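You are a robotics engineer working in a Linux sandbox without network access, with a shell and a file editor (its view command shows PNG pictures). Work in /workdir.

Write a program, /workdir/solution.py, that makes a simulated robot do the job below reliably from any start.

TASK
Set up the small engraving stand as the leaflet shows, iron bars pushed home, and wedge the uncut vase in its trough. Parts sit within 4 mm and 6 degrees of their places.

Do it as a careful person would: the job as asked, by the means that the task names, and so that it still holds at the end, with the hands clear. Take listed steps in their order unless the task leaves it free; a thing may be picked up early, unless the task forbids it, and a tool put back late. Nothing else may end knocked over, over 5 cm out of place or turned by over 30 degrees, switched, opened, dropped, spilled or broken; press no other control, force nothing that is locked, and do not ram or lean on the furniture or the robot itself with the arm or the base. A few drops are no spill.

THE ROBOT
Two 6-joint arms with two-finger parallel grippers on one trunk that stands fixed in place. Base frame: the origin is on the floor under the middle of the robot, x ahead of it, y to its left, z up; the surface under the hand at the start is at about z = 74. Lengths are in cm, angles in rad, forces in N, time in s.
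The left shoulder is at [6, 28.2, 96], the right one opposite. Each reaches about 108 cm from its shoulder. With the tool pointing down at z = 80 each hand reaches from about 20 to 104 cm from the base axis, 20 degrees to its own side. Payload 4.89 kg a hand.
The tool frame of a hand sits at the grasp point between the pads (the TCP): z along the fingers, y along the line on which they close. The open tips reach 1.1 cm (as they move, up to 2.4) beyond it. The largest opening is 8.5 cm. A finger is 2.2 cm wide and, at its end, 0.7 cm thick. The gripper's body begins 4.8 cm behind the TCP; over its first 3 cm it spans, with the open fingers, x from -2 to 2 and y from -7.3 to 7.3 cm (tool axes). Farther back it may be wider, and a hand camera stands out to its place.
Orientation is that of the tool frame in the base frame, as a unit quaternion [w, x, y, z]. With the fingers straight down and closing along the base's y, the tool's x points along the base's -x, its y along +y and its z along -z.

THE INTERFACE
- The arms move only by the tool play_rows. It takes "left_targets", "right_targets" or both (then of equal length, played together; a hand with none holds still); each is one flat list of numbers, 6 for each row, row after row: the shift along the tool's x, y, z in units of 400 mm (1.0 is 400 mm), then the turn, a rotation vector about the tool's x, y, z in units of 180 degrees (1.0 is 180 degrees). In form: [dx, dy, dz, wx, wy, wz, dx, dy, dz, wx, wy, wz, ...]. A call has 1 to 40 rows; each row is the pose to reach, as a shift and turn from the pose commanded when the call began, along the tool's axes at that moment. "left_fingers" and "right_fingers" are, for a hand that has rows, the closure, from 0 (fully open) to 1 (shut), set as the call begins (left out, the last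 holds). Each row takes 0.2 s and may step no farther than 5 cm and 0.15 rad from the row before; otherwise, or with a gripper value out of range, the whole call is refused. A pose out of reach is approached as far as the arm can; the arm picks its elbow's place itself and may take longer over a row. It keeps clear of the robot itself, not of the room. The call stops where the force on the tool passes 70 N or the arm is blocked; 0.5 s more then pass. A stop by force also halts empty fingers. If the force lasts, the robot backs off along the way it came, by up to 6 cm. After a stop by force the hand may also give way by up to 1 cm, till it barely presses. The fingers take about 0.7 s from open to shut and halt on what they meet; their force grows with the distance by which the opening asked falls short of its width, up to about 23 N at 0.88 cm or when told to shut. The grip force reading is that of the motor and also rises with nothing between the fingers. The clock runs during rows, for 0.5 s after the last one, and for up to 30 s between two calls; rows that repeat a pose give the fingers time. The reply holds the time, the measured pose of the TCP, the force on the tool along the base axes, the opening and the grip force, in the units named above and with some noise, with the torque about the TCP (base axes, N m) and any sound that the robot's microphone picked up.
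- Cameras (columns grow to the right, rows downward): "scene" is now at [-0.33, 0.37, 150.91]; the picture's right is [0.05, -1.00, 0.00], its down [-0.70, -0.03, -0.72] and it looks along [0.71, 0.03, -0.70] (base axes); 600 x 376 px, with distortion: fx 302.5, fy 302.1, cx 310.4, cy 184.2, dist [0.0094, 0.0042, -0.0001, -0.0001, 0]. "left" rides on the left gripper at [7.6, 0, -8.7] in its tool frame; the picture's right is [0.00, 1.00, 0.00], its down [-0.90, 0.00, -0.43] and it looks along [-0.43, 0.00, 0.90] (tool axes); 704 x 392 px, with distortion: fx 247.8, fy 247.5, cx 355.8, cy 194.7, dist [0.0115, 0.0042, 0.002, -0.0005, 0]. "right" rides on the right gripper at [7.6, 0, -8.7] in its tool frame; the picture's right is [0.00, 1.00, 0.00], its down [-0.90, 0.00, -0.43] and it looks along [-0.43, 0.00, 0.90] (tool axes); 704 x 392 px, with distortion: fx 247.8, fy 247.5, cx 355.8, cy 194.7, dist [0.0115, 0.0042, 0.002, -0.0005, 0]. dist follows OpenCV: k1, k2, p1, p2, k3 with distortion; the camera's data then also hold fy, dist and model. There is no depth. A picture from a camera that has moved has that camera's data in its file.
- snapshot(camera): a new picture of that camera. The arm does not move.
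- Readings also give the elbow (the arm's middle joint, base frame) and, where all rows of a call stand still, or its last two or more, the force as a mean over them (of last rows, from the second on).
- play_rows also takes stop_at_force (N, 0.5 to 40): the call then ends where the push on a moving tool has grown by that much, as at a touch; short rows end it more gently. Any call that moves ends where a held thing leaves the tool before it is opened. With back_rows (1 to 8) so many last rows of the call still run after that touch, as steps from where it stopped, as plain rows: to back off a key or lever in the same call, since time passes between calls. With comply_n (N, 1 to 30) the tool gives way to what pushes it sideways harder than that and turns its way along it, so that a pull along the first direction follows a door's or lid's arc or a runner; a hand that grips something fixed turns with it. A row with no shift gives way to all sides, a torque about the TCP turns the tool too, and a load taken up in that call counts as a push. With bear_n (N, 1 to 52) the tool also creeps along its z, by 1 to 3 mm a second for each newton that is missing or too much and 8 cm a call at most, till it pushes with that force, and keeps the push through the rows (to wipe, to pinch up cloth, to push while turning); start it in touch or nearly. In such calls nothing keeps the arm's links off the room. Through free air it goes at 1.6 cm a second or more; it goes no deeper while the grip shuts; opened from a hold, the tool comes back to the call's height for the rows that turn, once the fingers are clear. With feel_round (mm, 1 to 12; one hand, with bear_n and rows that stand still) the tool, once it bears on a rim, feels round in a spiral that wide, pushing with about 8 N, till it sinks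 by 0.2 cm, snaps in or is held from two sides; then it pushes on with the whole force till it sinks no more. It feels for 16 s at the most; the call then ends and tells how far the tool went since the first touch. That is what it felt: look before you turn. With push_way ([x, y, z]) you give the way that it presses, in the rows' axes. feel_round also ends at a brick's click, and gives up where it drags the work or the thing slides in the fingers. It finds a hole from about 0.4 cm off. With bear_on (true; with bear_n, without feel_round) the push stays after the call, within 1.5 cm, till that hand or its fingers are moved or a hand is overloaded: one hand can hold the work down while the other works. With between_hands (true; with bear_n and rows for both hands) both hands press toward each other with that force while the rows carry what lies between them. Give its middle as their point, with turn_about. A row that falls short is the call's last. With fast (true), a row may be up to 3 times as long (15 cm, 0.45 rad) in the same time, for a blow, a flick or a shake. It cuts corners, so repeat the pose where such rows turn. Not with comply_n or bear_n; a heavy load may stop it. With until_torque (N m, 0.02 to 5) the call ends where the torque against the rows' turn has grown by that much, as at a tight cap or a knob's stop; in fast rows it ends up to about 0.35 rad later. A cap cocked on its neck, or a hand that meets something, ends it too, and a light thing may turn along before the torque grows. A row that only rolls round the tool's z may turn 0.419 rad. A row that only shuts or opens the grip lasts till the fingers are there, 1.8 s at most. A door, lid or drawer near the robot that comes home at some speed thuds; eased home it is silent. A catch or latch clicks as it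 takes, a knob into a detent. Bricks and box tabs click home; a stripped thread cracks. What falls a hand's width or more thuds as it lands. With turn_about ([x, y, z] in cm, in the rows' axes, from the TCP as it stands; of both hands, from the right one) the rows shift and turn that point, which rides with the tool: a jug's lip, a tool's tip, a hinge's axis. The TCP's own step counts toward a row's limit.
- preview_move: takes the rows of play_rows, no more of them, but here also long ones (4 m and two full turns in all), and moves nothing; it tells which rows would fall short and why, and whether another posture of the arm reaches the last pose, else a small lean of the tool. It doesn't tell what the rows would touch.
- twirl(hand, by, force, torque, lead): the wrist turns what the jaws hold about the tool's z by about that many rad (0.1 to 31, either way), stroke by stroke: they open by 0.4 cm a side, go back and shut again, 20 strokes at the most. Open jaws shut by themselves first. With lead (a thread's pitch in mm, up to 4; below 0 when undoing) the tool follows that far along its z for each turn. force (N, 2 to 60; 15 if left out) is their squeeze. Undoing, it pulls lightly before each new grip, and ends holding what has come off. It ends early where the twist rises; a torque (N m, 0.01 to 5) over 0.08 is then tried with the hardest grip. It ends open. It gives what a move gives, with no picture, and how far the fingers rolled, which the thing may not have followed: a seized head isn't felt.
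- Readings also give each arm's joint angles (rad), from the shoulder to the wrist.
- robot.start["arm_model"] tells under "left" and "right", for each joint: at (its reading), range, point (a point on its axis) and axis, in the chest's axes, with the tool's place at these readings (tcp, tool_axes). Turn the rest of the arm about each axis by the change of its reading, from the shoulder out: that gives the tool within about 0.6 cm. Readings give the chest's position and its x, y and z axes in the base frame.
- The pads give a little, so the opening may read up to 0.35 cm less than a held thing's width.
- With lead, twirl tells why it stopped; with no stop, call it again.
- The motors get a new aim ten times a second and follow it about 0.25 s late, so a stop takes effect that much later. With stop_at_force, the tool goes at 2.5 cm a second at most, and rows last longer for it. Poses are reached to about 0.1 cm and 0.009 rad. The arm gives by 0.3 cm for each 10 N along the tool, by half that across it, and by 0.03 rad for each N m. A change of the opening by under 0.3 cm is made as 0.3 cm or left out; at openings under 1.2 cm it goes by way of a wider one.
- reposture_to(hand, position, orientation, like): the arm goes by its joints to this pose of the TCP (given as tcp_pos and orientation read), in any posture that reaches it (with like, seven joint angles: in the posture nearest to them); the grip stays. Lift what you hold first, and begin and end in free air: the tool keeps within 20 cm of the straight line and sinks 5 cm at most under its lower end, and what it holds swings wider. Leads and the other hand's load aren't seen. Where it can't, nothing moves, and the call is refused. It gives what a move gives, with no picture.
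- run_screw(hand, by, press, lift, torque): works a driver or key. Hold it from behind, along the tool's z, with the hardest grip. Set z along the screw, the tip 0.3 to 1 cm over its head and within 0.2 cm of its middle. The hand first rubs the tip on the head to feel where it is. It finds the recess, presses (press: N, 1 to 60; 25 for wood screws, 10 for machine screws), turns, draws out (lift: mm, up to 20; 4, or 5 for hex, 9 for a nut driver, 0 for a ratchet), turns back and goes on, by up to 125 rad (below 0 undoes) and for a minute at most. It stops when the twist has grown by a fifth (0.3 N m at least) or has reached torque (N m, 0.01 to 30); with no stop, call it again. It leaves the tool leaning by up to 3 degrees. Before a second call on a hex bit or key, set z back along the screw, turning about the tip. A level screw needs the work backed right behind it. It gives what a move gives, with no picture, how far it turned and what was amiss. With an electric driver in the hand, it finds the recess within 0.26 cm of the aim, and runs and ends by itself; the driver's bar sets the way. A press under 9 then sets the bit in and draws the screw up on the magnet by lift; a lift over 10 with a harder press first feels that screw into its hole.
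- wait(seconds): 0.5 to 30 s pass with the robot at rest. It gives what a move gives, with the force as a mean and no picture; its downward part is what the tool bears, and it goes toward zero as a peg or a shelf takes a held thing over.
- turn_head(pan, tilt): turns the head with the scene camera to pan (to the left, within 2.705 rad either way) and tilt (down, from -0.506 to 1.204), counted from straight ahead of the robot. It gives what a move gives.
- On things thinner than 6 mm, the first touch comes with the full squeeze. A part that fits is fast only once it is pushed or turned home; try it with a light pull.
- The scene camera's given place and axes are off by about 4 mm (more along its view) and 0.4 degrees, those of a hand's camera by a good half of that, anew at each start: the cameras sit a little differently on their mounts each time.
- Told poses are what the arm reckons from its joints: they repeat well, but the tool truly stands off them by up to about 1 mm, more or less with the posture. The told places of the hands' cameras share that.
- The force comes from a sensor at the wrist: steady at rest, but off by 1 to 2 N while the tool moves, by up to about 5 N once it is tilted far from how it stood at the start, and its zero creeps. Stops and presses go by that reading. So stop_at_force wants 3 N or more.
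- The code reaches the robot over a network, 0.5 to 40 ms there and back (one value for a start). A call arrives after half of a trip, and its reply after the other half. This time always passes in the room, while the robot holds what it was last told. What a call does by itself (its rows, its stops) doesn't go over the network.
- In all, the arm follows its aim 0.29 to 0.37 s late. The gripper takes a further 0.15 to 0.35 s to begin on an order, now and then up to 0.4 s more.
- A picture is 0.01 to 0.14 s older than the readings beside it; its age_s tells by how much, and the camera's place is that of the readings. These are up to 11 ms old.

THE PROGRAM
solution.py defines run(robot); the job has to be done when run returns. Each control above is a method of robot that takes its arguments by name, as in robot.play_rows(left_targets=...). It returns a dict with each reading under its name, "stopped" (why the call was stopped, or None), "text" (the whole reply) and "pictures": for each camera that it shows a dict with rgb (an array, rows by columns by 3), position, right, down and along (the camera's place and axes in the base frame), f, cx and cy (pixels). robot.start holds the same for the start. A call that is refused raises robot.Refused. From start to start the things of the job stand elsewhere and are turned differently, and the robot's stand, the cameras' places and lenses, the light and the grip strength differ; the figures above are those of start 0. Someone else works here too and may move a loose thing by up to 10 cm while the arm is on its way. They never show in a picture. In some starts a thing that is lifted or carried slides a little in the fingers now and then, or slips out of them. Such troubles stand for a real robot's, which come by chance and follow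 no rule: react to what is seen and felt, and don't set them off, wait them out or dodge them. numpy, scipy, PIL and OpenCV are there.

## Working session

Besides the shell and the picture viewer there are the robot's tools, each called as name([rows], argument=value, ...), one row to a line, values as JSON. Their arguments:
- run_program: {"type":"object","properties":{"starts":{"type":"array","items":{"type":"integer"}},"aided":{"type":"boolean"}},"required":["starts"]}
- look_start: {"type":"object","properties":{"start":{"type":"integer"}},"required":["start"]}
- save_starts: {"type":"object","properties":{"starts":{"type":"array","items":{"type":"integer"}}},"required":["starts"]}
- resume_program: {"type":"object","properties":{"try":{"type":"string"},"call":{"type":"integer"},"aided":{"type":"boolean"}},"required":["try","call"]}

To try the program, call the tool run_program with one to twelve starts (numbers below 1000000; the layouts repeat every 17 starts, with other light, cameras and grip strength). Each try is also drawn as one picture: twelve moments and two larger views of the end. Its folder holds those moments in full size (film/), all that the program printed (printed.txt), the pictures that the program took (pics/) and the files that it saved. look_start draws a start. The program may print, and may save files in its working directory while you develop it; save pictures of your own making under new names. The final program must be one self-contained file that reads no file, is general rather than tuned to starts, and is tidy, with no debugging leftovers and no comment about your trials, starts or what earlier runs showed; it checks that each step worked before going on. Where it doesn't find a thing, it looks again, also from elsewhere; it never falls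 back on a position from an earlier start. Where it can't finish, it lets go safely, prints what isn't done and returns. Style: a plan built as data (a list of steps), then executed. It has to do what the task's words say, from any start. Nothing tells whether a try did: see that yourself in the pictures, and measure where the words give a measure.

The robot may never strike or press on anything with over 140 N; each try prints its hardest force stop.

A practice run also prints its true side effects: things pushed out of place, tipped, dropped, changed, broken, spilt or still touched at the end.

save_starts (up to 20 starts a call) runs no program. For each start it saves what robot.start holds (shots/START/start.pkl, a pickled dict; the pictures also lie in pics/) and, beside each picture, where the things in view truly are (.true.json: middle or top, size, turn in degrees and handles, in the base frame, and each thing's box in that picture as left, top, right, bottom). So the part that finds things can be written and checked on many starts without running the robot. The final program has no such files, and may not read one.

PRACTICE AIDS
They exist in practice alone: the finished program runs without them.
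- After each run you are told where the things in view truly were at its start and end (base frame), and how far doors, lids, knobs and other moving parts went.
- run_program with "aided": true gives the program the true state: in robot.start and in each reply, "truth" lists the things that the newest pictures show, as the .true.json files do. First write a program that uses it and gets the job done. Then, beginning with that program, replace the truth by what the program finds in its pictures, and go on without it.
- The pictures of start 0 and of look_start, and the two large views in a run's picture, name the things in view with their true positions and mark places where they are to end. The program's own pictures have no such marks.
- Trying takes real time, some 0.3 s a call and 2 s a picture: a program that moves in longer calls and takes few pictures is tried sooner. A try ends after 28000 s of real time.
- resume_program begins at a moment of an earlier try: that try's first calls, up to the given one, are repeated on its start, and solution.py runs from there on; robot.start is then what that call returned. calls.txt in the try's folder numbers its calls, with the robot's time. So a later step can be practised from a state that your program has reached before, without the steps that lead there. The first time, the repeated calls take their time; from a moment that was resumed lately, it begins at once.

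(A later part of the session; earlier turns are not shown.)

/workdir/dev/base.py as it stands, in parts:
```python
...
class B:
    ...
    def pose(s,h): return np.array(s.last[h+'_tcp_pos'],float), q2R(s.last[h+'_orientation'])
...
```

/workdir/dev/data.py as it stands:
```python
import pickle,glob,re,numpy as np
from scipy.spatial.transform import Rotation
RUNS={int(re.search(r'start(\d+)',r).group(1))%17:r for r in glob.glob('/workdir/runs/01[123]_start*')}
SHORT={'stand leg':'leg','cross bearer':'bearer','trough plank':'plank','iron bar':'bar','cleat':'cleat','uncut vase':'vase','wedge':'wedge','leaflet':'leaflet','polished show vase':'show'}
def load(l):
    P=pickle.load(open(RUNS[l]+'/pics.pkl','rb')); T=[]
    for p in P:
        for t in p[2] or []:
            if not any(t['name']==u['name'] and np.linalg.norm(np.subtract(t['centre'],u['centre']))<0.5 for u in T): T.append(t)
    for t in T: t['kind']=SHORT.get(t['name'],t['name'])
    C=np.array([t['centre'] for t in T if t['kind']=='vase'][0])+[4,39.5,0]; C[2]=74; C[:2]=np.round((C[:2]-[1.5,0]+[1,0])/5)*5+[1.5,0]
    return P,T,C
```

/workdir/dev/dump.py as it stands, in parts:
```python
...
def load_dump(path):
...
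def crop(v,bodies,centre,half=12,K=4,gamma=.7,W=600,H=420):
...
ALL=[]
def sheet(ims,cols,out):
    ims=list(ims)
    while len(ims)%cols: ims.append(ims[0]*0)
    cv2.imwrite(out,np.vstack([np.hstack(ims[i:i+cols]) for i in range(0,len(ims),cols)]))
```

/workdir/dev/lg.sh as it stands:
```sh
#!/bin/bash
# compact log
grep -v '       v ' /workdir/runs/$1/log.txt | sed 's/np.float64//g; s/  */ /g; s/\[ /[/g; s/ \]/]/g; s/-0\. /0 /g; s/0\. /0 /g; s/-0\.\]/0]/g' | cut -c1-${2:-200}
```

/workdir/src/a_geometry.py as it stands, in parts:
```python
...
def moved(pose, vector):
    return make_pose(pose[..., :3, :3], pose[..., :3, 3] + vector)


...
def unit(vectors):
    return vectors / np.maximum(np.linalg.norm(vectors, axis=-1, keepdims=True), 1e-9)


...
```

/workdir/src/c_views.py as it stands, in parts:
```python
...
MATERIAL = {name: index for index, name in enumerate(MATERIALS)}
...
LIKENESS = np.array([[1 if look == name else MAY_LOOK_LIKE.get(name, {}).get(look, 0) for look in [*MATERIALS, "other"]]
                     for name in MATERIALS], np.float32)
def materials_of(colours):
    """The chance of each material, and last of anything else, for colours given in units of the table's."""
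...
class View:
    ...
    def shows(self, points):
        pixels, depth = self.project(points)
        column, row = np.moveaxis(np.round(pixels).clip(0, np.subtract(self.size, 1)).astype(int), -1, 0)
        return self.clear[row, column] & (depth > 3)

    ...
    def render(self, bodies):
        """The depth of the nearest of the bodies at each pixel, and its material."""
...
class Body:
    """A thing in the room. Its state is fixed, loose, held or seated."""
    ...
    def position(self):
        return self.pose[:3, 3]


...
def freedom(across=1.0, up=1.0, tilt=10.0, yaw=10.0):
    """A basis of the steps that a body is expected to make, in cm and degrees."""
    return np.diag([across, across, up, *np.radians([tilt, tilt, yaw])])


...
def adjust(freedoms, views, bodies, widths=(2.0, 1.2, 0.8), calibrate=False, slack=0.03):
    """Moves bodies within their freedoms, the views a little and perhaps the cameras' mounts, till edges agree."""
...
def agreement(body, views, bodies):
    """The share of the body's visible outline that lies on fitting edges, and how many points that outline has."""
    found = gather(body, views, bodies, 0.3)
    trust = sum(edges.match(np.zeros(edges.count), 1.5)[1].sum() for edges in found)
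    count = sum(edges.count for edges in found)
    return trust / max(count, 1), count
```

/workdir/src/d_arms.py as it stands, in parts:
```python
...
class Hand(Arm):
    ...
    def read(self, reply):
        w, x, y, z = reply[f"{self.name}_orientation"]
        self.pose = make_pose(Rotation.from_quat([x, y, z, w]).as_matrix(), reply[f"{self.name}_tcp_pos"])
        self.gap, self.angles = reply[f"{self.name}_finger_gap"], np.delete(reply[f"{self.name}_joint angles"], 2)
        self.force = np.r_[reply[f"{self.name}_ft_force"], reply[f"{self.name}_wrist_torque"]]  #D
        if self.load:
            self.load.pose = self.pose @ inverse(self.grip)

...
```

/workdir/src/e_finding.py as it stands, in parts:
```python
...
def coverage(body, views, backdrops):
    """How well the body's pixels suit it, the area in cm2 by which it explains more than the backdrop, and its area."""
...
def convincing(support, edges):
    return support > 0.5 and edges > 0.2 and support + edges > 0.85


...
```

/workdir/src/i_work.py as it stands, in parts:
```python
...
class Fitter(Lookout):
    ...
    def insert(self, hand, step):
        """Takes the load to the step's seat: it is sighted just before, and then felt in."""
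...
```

View /tmp/a.png

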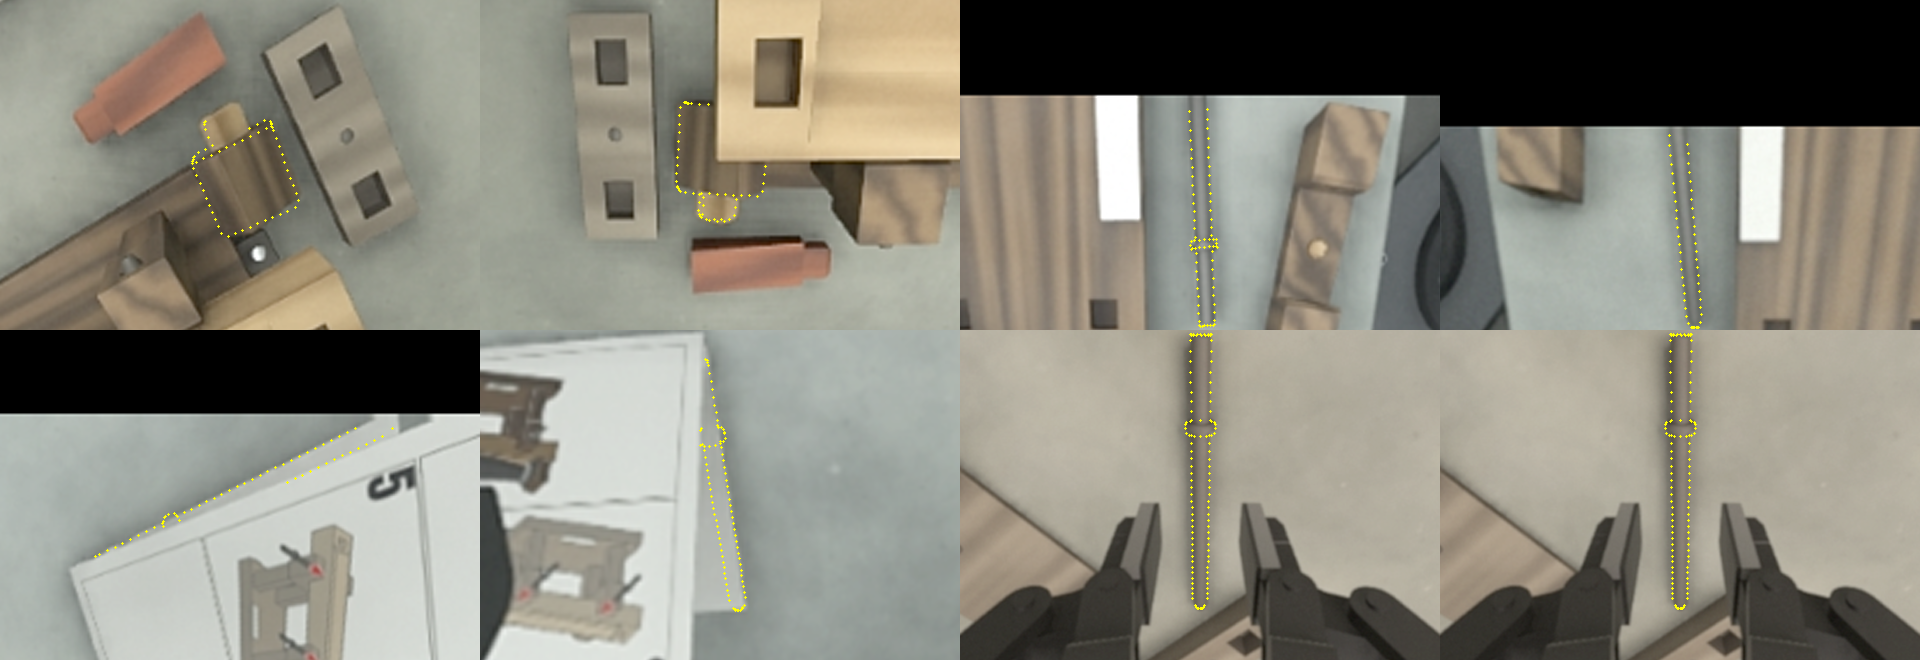

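```bash
cd /workdir; dev/lg.sh 015_start45 200 | sed -n '/^\[16 65|35/,/^\[40 /p' | grep -v "shown \(leg\|bearer\|plank\|vase\|cleat\|wedge\)" | head -24; grep "       v bar" runs/015_start45/log.txt | sed -n '3,12p' | cut -c1-200; echo; dev/lg.sh 015_start37 200 | sed -n '/^\[130 931/,$p' | grep "bar" | head -8
```

```text
[16 65|35] rear left leg by table bar right cost 10.5 from [56.1 -4.5 74.6] tilt 1 -> 1 w 1.0 open 3.0 at [0 -0.5 -2.3]
[17 99|36] hover bar moved 0.15
[17 99|36] shown bar 0.81 0.36 err[0.06 -0.07 -0.11]
[17 107|36] gripped gap 0.96 of 1.00 [-0.06 0.08 0.07] [-0.8 -0.7 0.8 0.2 -0.06 0.03] False
[17 125|36] watch True [3.78 21.02 18.36]
[19 125|36] sight 1 [-0.09 -0.27 -0.07] [-0.6 -0.5 0.3] []
[19 125|36] shown bar 0.63 0.48 err[-0.07 -0.12 -0.13]
[21 134|36] shown bar 0.50 0.24 err[0.02 -0.02 -0.16]
[21 134|36] TROUBLE Moved('the bar did not stay as it was laid down') 
[36 207|44] shown bar 0.63 0.42 err[-0.18 -0.09 0.05]
[36 207|47] survey 15 base [66.44 -5.06 73.98] [('plank', 'err[-0.04 -0.13 0.]'), ('vase', 'err[-0.08 -0.14 -0.15]'), ('wedge', 'err[-0.05 -0.1 0.]'), ('bearer', 'err[-0.12 -0.01 0.]'), ('bearer', 'er
[36 207|62] rear left leg left cost 3.1 from [71.8 9. 77.9] tilt 38 -> 40 w 2.8 open 4.8 at [0.6 0 -1.3]
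[37 237|62] hover leg moved 0.19
[37 244|62] gripped gap 2.82 of 2.80 [0 -0.04 -0.02] [-1.2 0.1 -0.8 0.05 -0.13 -0.04] False
[37 252|62] carried [-0.8 -1. 0.5 0.13 0.04 0.12]
[37 256|62] watch True [9.44 -16.51 8.54]
[39 256|62] sight 1 [0.33 -0.02 -0.31] [-0.3 0.9 0.] []
[41 258|62] sight 1 [0 -0.01 0.] [0.1 0.1 0.] []
[41 264|63] insert rear left leg (0, 0) left 0.05 [-0.7 -1.4 1.7 0.13 0.02 0.13]
[43 268|63] in place rear left leg [0.02 -0.01 -0.01] [-0.1 0 -0.7]
[43 278|78] rear right leg right cost 1.1 from [56. 11.8 79.6] tilt 0 -> 0 w 2.8 open 4.8 at [0 0 0.5]
[44 297|78] hover leg moved 0.16
[44 305|78] gripped gap 2.82 of 2.80 [-0.01 0.02 0.02] [-0.4 -0.5 0 0.05 -0.08 0.] False
[44 312|78] carried [-0.7 -0.7 -0.7 0.09 -0.1 0.01]
[36 207|47]       v bar [[0.1, 0.66, 0.27, 0.46], [0.1, 0.65, 0.25, 0.46], [0.06, 0.62, 0.08, 0.44], [0.05, 0.62, 0.13, 0.43], [0.08, 0.65, 0.1, 0.43], [0.11, 0.66, 0.28, 0.42]] [95.9  23.77 74.58]
[114 844|196]       v bar [[-0.03, 0.57, 0.26, 0.39], [-0.02, 0.57, 0.26, 0.38], [0.01, 0.58, 0.27, 0.36], [-0.01, 0.57, 0.25, 0.36], [0.02, 0.6, 0.14, 0.34], [-0.01, 0.58, 0.12, 0.34]] [96.16 23.76 7
[144 998|238]       v bar [[-0.16, 0.46, 0.26, 0.4], [-0.18, 0.45, 0.21, 0.38], [-0.2, 0.43, 0.22, 0.37], [-0.2, 0.43, 0.2, 0.36], [-0.21, 0.42, 0.19, 0.34], [-0.2, 0.43, 0.19, 0.34]] [ 53.47 -56.98  
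[144 998|239]       v bar [[-0.19, 0.43, 0.21, 0.33], [-0.17, 0.44, 0.22, 0.31], [-0.19, 0.43, 0.2, 0.27], [-0.19, 0.44, 0.22, 0.26], [-0.15, 0.44, 0.22, 0.22]] [ 56.72 -51.27  74.57]
[144 998|240]       v bar [[-0.05, 0.51, 0.27, 0.3], [-0.03, 0.49, 0.27, 0.28], [-0.05, 0.51, 0.28, 0.29], [-0.02, 0.51, 0.29, 0.28], [-0.57, 0.23, 0.09, 0.23], [-0.37, 0.27, 0.1, 0.23]] [96.15 23.77 
[144 998|241]       v bar [[-0.37, 0.19, 0.08, 0.28], [-0.59, 0.17, 0.08, 0.27]] [73.27 21.41 75.56]
[144 998|244]       v bar [[0.23, 0.68, 0.43, 0.34], [0.19, 0.73, 0.4, 0.37], [0.2, 0.73, 0.44, 0.32], [0.21, 0.7, 0.48, 0.36], [0.09, 0.52, 0.25, 0.28], [0.2, 0.7, 0.31, 0.29]] [98.28 42.45 82.57]
[144 998|245]       v bar [[-0.16, 0.43, 0.2, 0.29], [-0.01, 0.45, 0.06, 0.29], [-0.17, 0.44, 0.19, 0.28], [-0.19, 0.43, 0.19, 0.29], [-0.15, 0.44, 0.21, 0.29], [-0.2, 0.44, 0.21, 0.27]] [101.88 -12.1
[144 998|246]       v bar [[-0.04, 0.51, 0.31, 0.28], [-0.23, 0.42, 0.13, 0.29], [-0.08, 0.51, 0.28, 0.3], [-0.35, 0.38, 0.12, 0.25], [-0.26, 0.42, 0.16, 0.27], [-0.01, 0.54, 0.25, 0.23]] [95.96 23.74
[144 998|247]       v bar [[-0.08, 0.29, 0.11, 0.28], [-0.16, 0.43, 0.23, 0.27], [-0.1, 0.46, 0.22, 0.26], [-0.16, 0.43, 0.21, 0.27], [-0.21, 0.45, 0.19, 0.25], [-0.11, 0.39, 0.19, 0.26]] [ 97.97 -14.

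[130 931|137] TROUBLE Moved('the fingers did not close on the bar') 
[145 992|140] shown bar 0.04 0.00 err[0.17 0.02 -0.09]
[145 992|143] in place left bar [0.1 -0.02 0.07] [-0.1 0.4 0.1]
[145 992|144] shown bar 0.63 0.36 err[-0.04 0 0.03]
[145 992|144] survey 15 base [71.44 -15.01 73.97] [('vase', 'err[-0.11 -0.09 -0.09]'), ('wedge', 'err[-0.11 -0.19 0.]'), ('cleat', 'err[-0.05 -0.04 0.]'), ('bar', 'err[-0.16 0.12 -0.12]')]
[145 992|145] right bar left cost 6.2 from [61.9 35.9 74.6] tilt 1 -> 0 w 1.0 open 3.0 at [0 -0.5 -2.3]
[146 1003|145] hover bar moved 0.26
[146 1003|145] shown bar 0.90 0.46 err[0 0.11 -0.12]
```

```bash
cd /workdir; cat > /tmp/v1.py <<'E'
import sys;sys.path.insert(0,'/workdir/dev')
import dump;from dump import *
ims=[]
D,V,B=load_dump(f'/workdir/runs/015_start45/d036_survey.pkl'); dump.ALL[:]=B
C=B[0].position
p=np.array([53.4,-57,74.6])
V=sorted([v for v in V if v.shows(p[None])[0]],key=lambda v:np.linalg.norm(v.eye-p))
print(len(V),[np.round(v.eye-p) for v in V])
cols=np.array([(128,128,128),(60,60,60),(255,255,255),(150,190,210),(255,120,0),(30,70,120),(120,200,250),(0,0,255),(0,200,200),(0,0,0),(255,0,255)],np.uint8)
for v in V[:3]:
    ims.append(crop(v,[],p,22,W=600,H=400))
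for v in V[:3]:
    m=materials_of(v.smooth).argmax(-1); v.rgb=cols[m][:,:,::-1].copy()
    ims.append(crop(v,[],p,22,W=600,H=400,gamma=1))
sheet(ims,3,'/tmp/a.png')
E
OMP_NUM_THREADS=1 python /tmp/v1.py
```

```text
3 [array([-4., 15., 39.]), array([-4., 36., 39.]), array([ 8., 51., 39.])]
```

View /tmp/a.png

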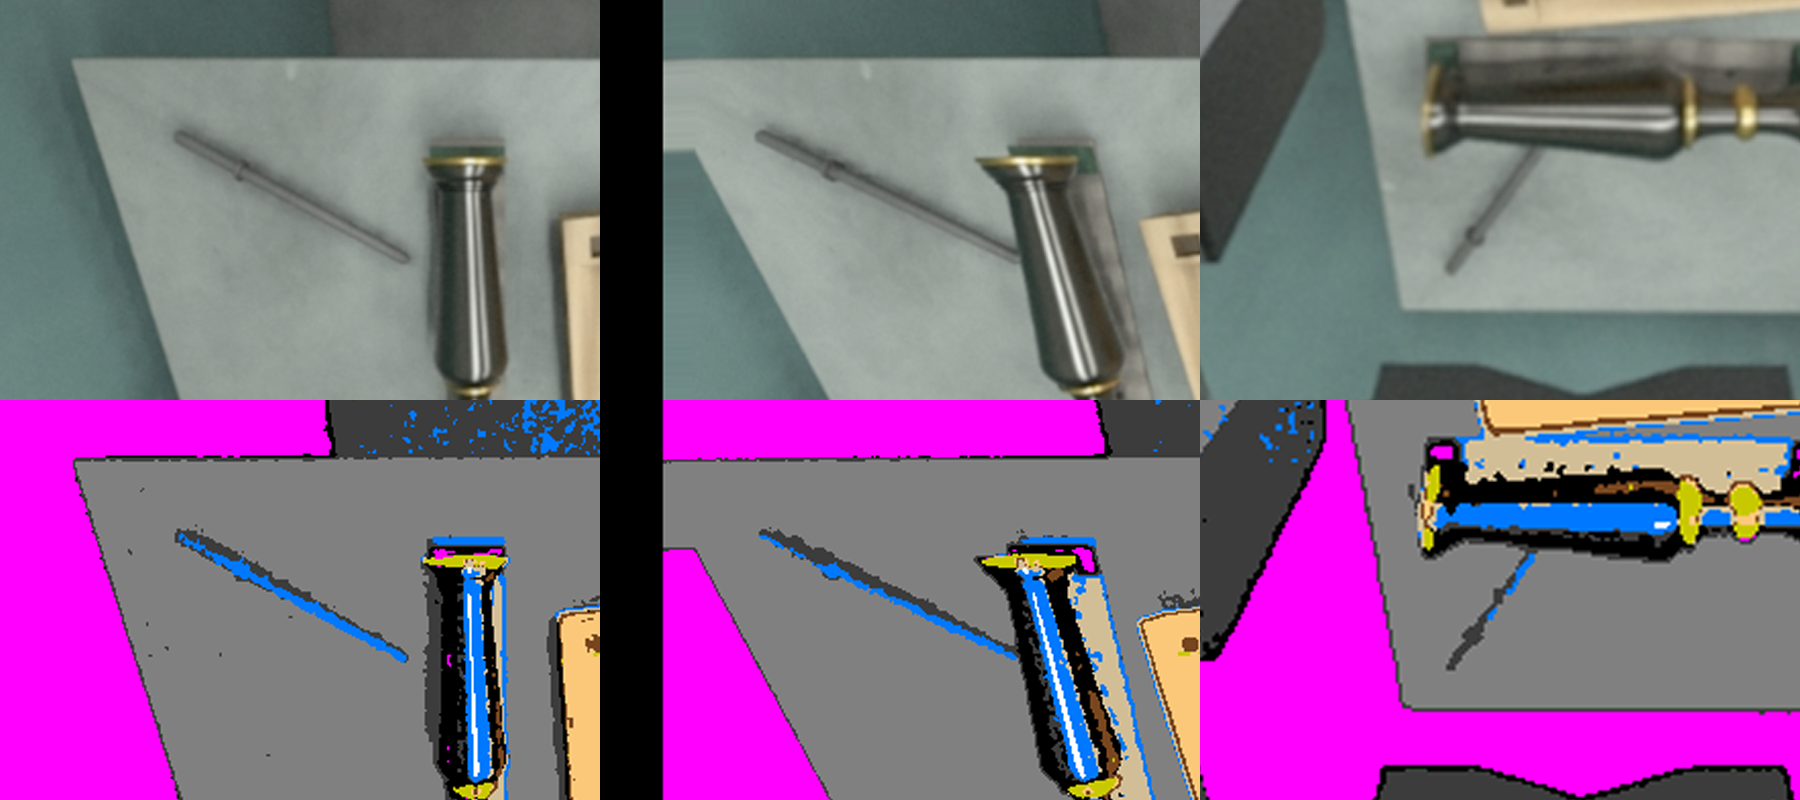

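```bash
cd /workdir; for s in 34 36 37 38 39 41 42 43 44 45 46 47; do dev/lg.sh 015_start$s 150 | grep "DROP\|cost" | grep -A1 DROP | grep -v "^--" | sed 's/stopped in.*//; s/ w [0-9].*//' | paste - - | sed "s/^/$s /; s/\[[0-9]* [0-9|]*\]//g" | cut -c1-170; done; python -c "import mujoco" 2>&1 | tail -1; python -c "import pybullet" 2>&1 | tail -1
```

```text
36  DROP cleat [11.08 -1.6 15.39] gap 0.0 2.41 	 cleat left cost 2.1 from [76.8 2.9 77.3] tilt 20 -> 20
37  DROP leg [1.63 27.39 17.17] gap 0.0 2.8 	 front left leg left cost 1.0 from [73. 12.5 79.6] tilt 0 -> 0
37  DROP bearer [-5.43 -12.38 18.71] gap 0.0 3.19 	 right bearer by table bearer right cost 12.8 from [60.9 -32.8 75.6] tilt 40 -> 50
37  DROP plank [-1.14 -30.16 11.18] gap 2.91 5.6 	 plank right cost 1.8 from [70.3 -45.5 76.1] tilt 10 -> 10
38  DROP leg [2.28 8.42 20.46] gap 0.0 2.79 	 rear right leg left cost 1.0 from [47.9 15.1 79.6] tilt 0 -> 0
38  DROP wedge [-8. -19.99 21.86] gap 0.0 2.79 	 wedge by table wedge right cost 6.8 from [48.5 -19.1 74.9] tilt 2 -> 2
42  DROP leg [7.91 -6.11 19.89] gap 0.0 2.8 	 rear right leg left cost 1.9 from [61.1 32.5 79.6] tilt 20 -> 20
42  DROP cleat [7.95 -19.03 18.86] gap 0.0 2.4 	
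43  DROP cleat [13.71 6.19 17.37] gap 0.0 2.39 	 rear left leg by table wedge left cost 9.4 from [90.2 -6.7 75.4] tilt 20 -> 20
43  DROP wedge [0.91 52.01 4.01] gap 0.0 2.79 	 rear left leg left cost 0.9 from [71.1 15.1 79.6] tilt 0 -> 0
43  DROP leg [9.02 14.34 9.06] gap 0.0 2.79 	 front right leg by table leg left cost 6.5 from [85.6 9.3 75.4] tilt 0 -> 0
43  DROP leg [-9.37 39.05 15.82] gap 0.0 2.79 	 front right leg by table cleat right cost 12.1 from [92.7 5.4 75.2] tilt 30 -> 30
43  DROP wedge [1.31 51.69 14.51] gap 0.0 2.79 	 wedge left cost 5.6 from [78.3 47.7 75.4] tilt 40 -> 50
45  DROP leg [-7.42 31.67 20.14] gap 0.0 2.82 	 front right leg left cost 1.2 from [59. 26.6 80.1] tilt 0 -> 0
47  DROP leg [14.53 5.41 18.12] gap 0.0 2.81 	 front left leg left cost 4.3 from [75.7 5. 77.3] tilt 18 -> 50
47  DROP bar [-8.9 46.19 13.21] gap 0.0 0.97 	 right bar left cost 5.3 from [58.1 50.9 74.5] tilt 2 -> 0
47  DROP vase [-15.13 -25.61 20.64] gap 3.94 5.15 	 vase left cost 5.5 from [49.3 -14.8 86.] tilt 60 -> 32
47  DROP bearer [-14.56 -25.74 21.19] gap 0.0 3.2 	 rear right leg by table bearer right cost 10.2 from [52.9 -25.5 78.8] tilt 25 -> 50
ModuleNotFoundError: No module named 'pybullet'
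```

```bash
cd /workdir; cat dev/t_find.py | head -60; cat dev/fake.py | head -120; cat dev/lib.py dev/build.py
```

```text
exec(open('/workdir/dev/lib.py').read())
import pickle
VERB='-v' in sys.argv
def VLOG(*a):
    if VERB or a[0]=='flip': print('    ',*a,end='\n' if VERB else '')
for l in [int(a) for a in sys.argv[1:] if a[0]!='-'] or range(17):
    V,T,C=views(l); t0=time.time(); S=V[3]; V=V[4:]
    base,=search('base',1,[S],[],(40,-40,TABLE),(100,30,TABLE+4),0.6,resting_turns(SHAPES['base'],(-30,30))) or [None]
    print(l,'base',base and base.position-C, 't %.1f'%(time.time()-t0))
    base.state='fixed'; snap(base,freedom(.7,0,0,2),V,[]); 
    adjust({base:freedom(1,0.02,0.02,2)},V,[base],(4,3,2,1.2),True)
    for v in V: v.refresh()
    B=[base]+[Body(k,base.pose,'fixed') for k in FIXTURES]
    c=base.position;Q=[]
    B+=search('leaflet',1,V,B,c+(5,-45,-1),c+(50,45,29),1.0,resting_turns(SHAPES['leaflet'],(-30,30)))
    for k,n in(('plank',1),('vase',1),('wedge',1),('bearer',2),('leg',4),('cleat',1),('bar',2)):
        bd=[v.render(B) for v in V]; F=search(k,n,V,B,c+(-23,-60,-.4),c+(34,60,13)); B+=F
        Q.append(k+' '+' '.join('%.2f/%.2f'%(coverage(b,V,bd)[0],agreement(b,V,B)[0]) for b in F))
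    t1=time.time()-t0
    adjust({b:freedom(.5,0.02,0.05,5) if b is base or settle(b,B) else freedom(.5,.5,5,5) for b in B if b.kind in('base','leg','bearer','cleat','plank','wedge')},V,B,(1.2,.8),True)
    print('  ',*Q, 'plank up %.0f'%[b for b in B if b.kind=='plank'][0].pose[2,2]);out=[];worst=0
    for t in T:
        if t['kind'] in('show','leaflet'): continue
        cand=[b for b in B if b.kind==t['kind']]
        if not cand: out.append('MISS '+t['kind']); continue
        cen=lambda b:b.position+([0,0,13.3] if b.kind=='leaflet' else 0)
        b=min(cand,key=lambda b:np.linalg.norm(cen(b)-t['centre'])); d=cen(b)-t['centre']
        if np.abs(d).max()>0.16: out.append('%s %s'%(t['kind'],d))
    w=[b for b in B if b.kind=='wedge']
    print('   t %.0f base'%t1,base.position-C,'wedge down',w and -w[0].pose[2,:3],out)
    pickle.dump([(b.kind,b.pose) for b in B],open(f'/tmp/found{l}.pkl','wb'))
    if VERB: cv2.imwrite('/workdir/pics/a.png',tile([draw(V[i],[(b.kind,b.pose) for b in B],2)[::-1,::-1][100:600,250:1150] for i in (2,3,5,8,10,12)]))
# kinematic dry run of the planner on the found layouts
exec(open('/workdir/dev/lib.py').read()); exec(open('/workdir/dev/hooks.py').read())
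import pickle
QUIET='-q' in sys.argv
def LOG(*a):
    if not a[0].startswith('  ') or (not QUIET and a[0].strip() in('watch',)): print(' ','%.0f'%time.process_time(),*a,flush=True)
DUMP=lambda *a:0
if QUIET:
    def DESCRIBE(m):
        a=lambda t:round(float(np.degrees(np.arccos(-t[2,2].clip(-1,1)))))
        return '%s%.1f(%d>%d%s)'%(m.hand.name[0].upper(),m.cost,a(m.part.pose@m.twin@m.grip),a(m.goal@m.grip),'n' if m.opening<m.width+1.5 else '')
    def LOG(*a):
        if not a[0].startswith('  '): print(a[0].split()[-1][:3],*a[1:],end=' ',flush=True)
        elif a[0].strip()=='watch' and not a[1]: print('NOWATCH',end=' ')

class Fake:
    Refused=KeyError
    def __init__(s,start): s.start=start; s.r=dict(start); s.A={h:Arm(h,start) for h in('left','right')}; s.rows=0; s.calls=0
    def play_rows(s,**k):
        h='left' if 'left_targets' in k else 'right'; R=np.reshape(k[h+'_targets'],(-1,6)); s.rows+=len(R); s.calls+=1
        rel=make_pose(Rotation.from_rotvec(R[:,3:]*np.pi).as_matrix(),R[:,:3]*40); P=np.r_[[np.eye(4)],rel]
        for a,b in zip(P,P[1:]): d=apart(a,b); assert d[0]<5 and d[1]<8.59,d
        T=tp(s.r,h)@rel; q=s.A[h].joints(T)
        if np.isnan(q).any(): print('   UNREACHABLE rows',h,np.isnan(q[:,0]).sum()); q=np.nan_to_num(q)
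        T=T[-1]; s.r[h+'_tcp_pos']=T[:3,3]; s.r[h+'_orientation']=np.roll(Rotation.from_matrix(T[:3,:3]).as_quat(),1); s.r[h+'_joint angles']=np.insert(q[-1],2,0)
        if h+'_fingers' in k: s.r[h+'_finger_gap']=max(8.5*(1-k[h+'_fingers']),s.w)
        s.r['stopped']=None; s.r.setdefault('left_wrist_torque',[0]*3); return s.r
snap=adjust=refine=lambda *a,**k:None
shown=lambda *a:True
def dry(l,edit=None):
    t0=time.process_time();P,T,C=load(l); robot=Fake(P[0][3]|{'pictures':{c:p for c,p,_,_ in P[:3]}}); robot.w=0
    plan=make_plan(); f=Fitter(robot,plan); f.look=lambda c:None; f.busy=None
    B=pickle.load(open(f'/tmp/found{l}.pkl','rb')); 
    f.bodies=[Body(k,shift(*C) if k in FIXTURES+('base',) else p,'loose' if k in PARTS else 'fixed') for k,p in B]; f.base=f.bodies[0]
    for b in f.loose(): settle(b,f.bodies)
    if edit: edit(f)
    take=f.take
    def t(m): robot.w=m.width; take(m); robot.w=0
    f.take=t; let=f.let_go
    def lg(h,pose,state):
        b=let(h,pose,state)
        if state=='loose': b.pose=moved(b.pose,(TABLE-lowest(b))*Z)
        return b
    f.let_go=lg
    def ip(step,views):
        if len(views)==1 and step.short: step.part.pose=f.seat(step)
        return True
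    f.in_place=ip
    print(l,end=': ')
    for h in f.hands: f.park(h)
    try:
        for n in range(20):
            step=next((s for s in plan if not f.done(s)),None)
            if not step: break
            f.push_home(step) if step.part else f.fit(step)
    except Trouble as e: print('  TROUBLE',step.name,e)
    print('  cpu %.0f'%(time.process_time()-t0))
if __name__=='__main__':
    for l in [int(a) for a in sys.argv[1:] if a[0]!='-'] or range(17): dry(l)
import sys,glob,time;sys.path.insert(0,'/workdir/dev')
for _f in sorted(glob.glob('/workdir/src/[a-y]_*.py')): exec(compile(open(_f).read(),_f,'exec'))
from data import load,RUNS
from rect import tile
np.set_printoptions(suppress=True,precision=2,linewidth=200)
def tp(r,h):
    q=r[h+'_orientation']; return make_pose(Rotation.from_quat([*q[1:],q[0]]).as_matrix(),r[h+'_tcp_pos'])
BALL=unit(np.array([p for p in itertools.product((-1,0,1),repeat=3) if any(p)],float))*1.08
def mkview(c,p,r,A):
    hulls=[]
    for h in('left','right'):
        T=tp(r,h); hulls+=list(place(T,np.array(finger_blocks(r[h+'_finger_gap'])+PALM)))
        if h!=c:
            B=np.r_[np.c_[place(T,HAND_BALLS[:,:3]),HAND_BALLS[:,3]],A[h].balls(np.delete(r[h+'_joint angles'],2))]
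            hulls+=[b[:3]+b[3]*BALL for b in B]
    return View(A['cams'][c],p,hulls)
def views(l):
    P,T,C=load(l); A={h:Arm(h,P[0][3]) for h in('left','right')}
    A['cams']={c:Camera(c) for c in('left','right','scene')}
    V=[mkview(c,p,r,A) for c,p,t,r in P]; balance(V)
    return V,T,C
def draw(v,bodies,K=2,gamma=.7,box=None):
    im=cv2.resize((255*(v.rgb[:,:,::-1]/255.)**gamma).astype(np.uint8),None,fx=K,fy=K,interpolation=cv2.INTER_CUBIC)
    m=cv2.resize(v.clear.astype(np.uint8),None,fx=K,fy=K,interpolation=0)==0; im[m]=im[m]//2+np.uint8([60,0,0])
    for k,T in bodies:
        p,t,a,c=SHAPES[k].outline(place(inverse(T),v.eye[None])[0]); u,d=v.project(place(T,p))
        for x,cc in zip(((u+.5)*K-.5).clip(-9,9999),c): cv2.circle(im,np.round(x).astype(int).tolist(),1 if K>2 else 0,(0,255,255) if cc else (255,255,0),-1)
    return im
def truthbodies(T,C):
    B=[(k,shift(*C)) for k in('base','leg rack','small rack','tray','cradle')]
    for t in T:
        k=t['kind']
        if k in('leg','bearer','plank','cleat') and t['tilt']==0: 
            dy={'bearer':90 if 0 else 0}.get(k,0); B.append((k,shift(*t['centre'])@turn(Z,t['yaw']+dy)))
        if k=='vase': B.append((k,shift(*t['centre'])@turn(Y,90)))
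        if k=='leaflet': B.append((k,shift(*t['centre'][:2],74)@turn(Z,t['yaw']+90)))
        if k=='wedge': B.append((k,shift(*t['centre'])@turn(Z,t['yaw']+180)@turn(Y,-90)))
        if k=='bar': B.append((k,shift(*t['centre'])@turn(Z,t['yaw'])@turn(X,-90)))
    return B
import sys,glob,re
s=''.join(open(f).read() for f in sorted(glob.glob('/workdir/src/[a-y]_*.py')))
if 'final' in sys.argv: s=''.join(l for l in s.splitlines(True) if not l.rstrip().endswith('#D'))
else:
    s+='\n'+open('/workdir/dev/hooks.py').read()
    for f in sys.argv[1:]: s+='\n'+open(f).read()
open('/workdir/solution.py','w').write(s); compile(s,'solution.py','exec'); print(len(s.splitlines()),'lines')
```

```bash
cd /workdir
cat > /tmp/t_bar.py <<'E'
import sys,glob,re;sys.path.insert(0,'/workdir/dev')
import dump;from dump import *
import lib
def stats(b,V,B):
    o=[x for x in B if x is not b]
    return coverage(b,V,[v.render(o) for v in V])[0],agreement(b,V,o)[0]
out={}
for run in sorted(glob.glob('/workdir/runs/015_start*')):
    log=open(run+'/log.txt').read()
    ns=sorted({int(m) for m in re.findall(r'\[(\d+) [\d|]+\]    shown bar',log)})
    for n in ns:
        for f in glob.glob(run+'/d%03d_*.pkl'%n):
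            if 'survey' in f or 'pushed' in f: continue
            D,V,B=load_dump(f); tag=D['tag']
            if tag=='sight': b=[b for b in B if b.state=='held'][0]
            elif tag=='seated': b=min([b for b in B if b.kind=='bar' and b.state=='seated'],key=lambda b:b.position[0])
            else: b=min([b for b in B if b.kind=='bar' and b.state=='loose'],key=lambda b:np.linalg.norm(b.position-V[0].eye))
            tr=[np.array(t['centre']) for t in D['truth'] if t['name']=='iron bar']
            if b.kind!='bar' or not tr: continue
            t=min(tr,key=lambda t:np.linalg.norm(t-b.position))
            if np.linalg.norm(t-b.position)>0.6: continue
            row=[]
            for like in (0.1,0.5):
                LIKENESS[MATERIAL['iron'],MATERIAL['shade']]=like
                for v in V: v.__dict__.pop('evidence',None)
                c=Body('bar',b.pose); o=[x for x in B if x is not b]
                adjust({c:freedom(.2,.2,1,1)},V,o+[c],slack=.07)
                w=Body('bar',moved(c.pose,1.5*unit(np.cross(c.pose[:3,2],Z+.3*V[0].pose[:3,0]))+.7*Z)); adjust({w:freedom(.2,.2,1,1)},V,o+[w],slack=.07)
                row+=[*stats(c,V,o),*stats(w,V,o)]
            out.setdefault(tag,[]).append(row)
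for k,r in out.items():
    r=np.array(r); print(k,len(r)); 
    for name,i in (('old true',0),('old wrong',2),('new true',4),('new wrong',6)):
        print('  ',name,'support',np.percentile(r[:,i],[0,10,50,90,100]),'edges',np.percentile(r[:,i+1],[0,10,50,90,100]),'pass',np.mean([convincing(*x) for x in r[:,i:i+2]]).round(2))
E
OMP_NUM_THREADS=1 python /tmp/t_bar.py
```

```text
hover 34
   old true support [0.71 0.75 0.82 0.9  0.94] edges [0.32 0.41 0.48 0.56 0.61] pass 1.0
   old wrong support [0.01 0.01 0.03 0.13 0.15] edges [0.   0.01 0.01 0.02 0.03] pass 0.0
   new true support [0.8  0.82 0.86 0.92 0.95] edges [0.32 0.41 0.47 0.55 0.6 ] pass 1.0
   new wrong support [0.02 0.03 0.07 0.17 0.23] edges [0.   0.01 0.02 0.03 0.03] pass 0.0
sight 40
   old true support [0.53 0.57 0.63 0.71 0.89] edges [0.13 0.24 0.29 0.41 0.7 ] pass 0.78
   old wrong support [0.01 0.04 0.3  0.44 0.49] edges [0.   0.01 0.12 0.15 0.23] pass 0.0
   new true support [0.59 0.67 0.72 0.78 0.91] edges [0.17 0.27 0.35 0.43 0.71] pass 0.95
   new wrong support [0.03 0.11 0.37 0.53 0.55] edges [0.   0.01 0.12 0.15 0.2 ] pass 0.0
seated 22
   old true support [0.6  0.62 0.66 0.73 0.78] edges [0.31 0.32 0.38 0.44 0.47] pass 1.0
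   old wrong support [0.04 0.17 0.22 0.29 0.35] edges [0.01 0.06 0.1  0.14 0.16] pass 0.0
   new true support [0.68 0.69 0.73 0.77 0.8 ] edges [0.34 0.36 0.41 0.45 0.5 ] pass 1.0
   new wrong support [0.08 0.2  0.26 0.33 0.4 ] edges [0.01 0.07 0.09 0.14 0.16] pass 0.0
```

```bash
cd /workdir; for s in 34 36 37 38 39 41 42 43 44 45 46 47; do dev/lg.sh 015_start$s 150 | grep -B7 "not to be seen in the" | grep "sight 1\|shown" | head -2| sed "s/^/$s /"; done; echo; cat runs/015_start*/log.txt | grep -A1 "   sight 1" | grep shown | awk '{k=$4; s=$5; e=$6; n[k]++; if(!(k in ms)||s<ms[k])ms[k]=s; if(!(k in me)||e<me[k])me[k]=e; if(e<0.25)lo[k]++} END{for(k in n)print k,n[k],ms[k],me[k],lo[k]}'
```

```text
38 [81 645|98] sight 1 [-0.07 -0.09 0.13] [0.2 0.5 -0.2] ['err[0.07 -0.06 -0.03]']
38 [81 645|98] shown bar 0.57 0.28 err[-0.02 -0.09 0.09]
39 [62 550|97] sight 1 [-0.16 0.02 0.2] [0 -0.4 0.2] ['err[0.08 0.03 -0.01]']
39 [62 550|98] shown bar 0.56 0.23 err[-0.15 0.1 0.06]
41 [57 471|83] sight 1 [-0.06 -0.01 -0.1] [0.5 -0.1 0.2] ['err[0.1 0.04 -0.02]']
41 [57 471|83] shown bar 0.58 0.22 err[-0.09 0.04 -0.01]
47 [72 669|212] sight 1 [-0.08 0.11 0.06] [0.3 0.2 0.1] ['err[0.08 -0.09 -0.03]']
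47 [72 669|212] shown bar 0.57 0.27 err[-0.1 -0.01 0.07]

wedge 24 0.73 0.48 
bearer 31 0.64 0.13 2
leg 51 0.68 0.26 
plank 14 0.81 0.50 
vase 90 0.66 0.25 
cleat 22 0.59 0.22 1
bar 40 0.53 0.22 2
```

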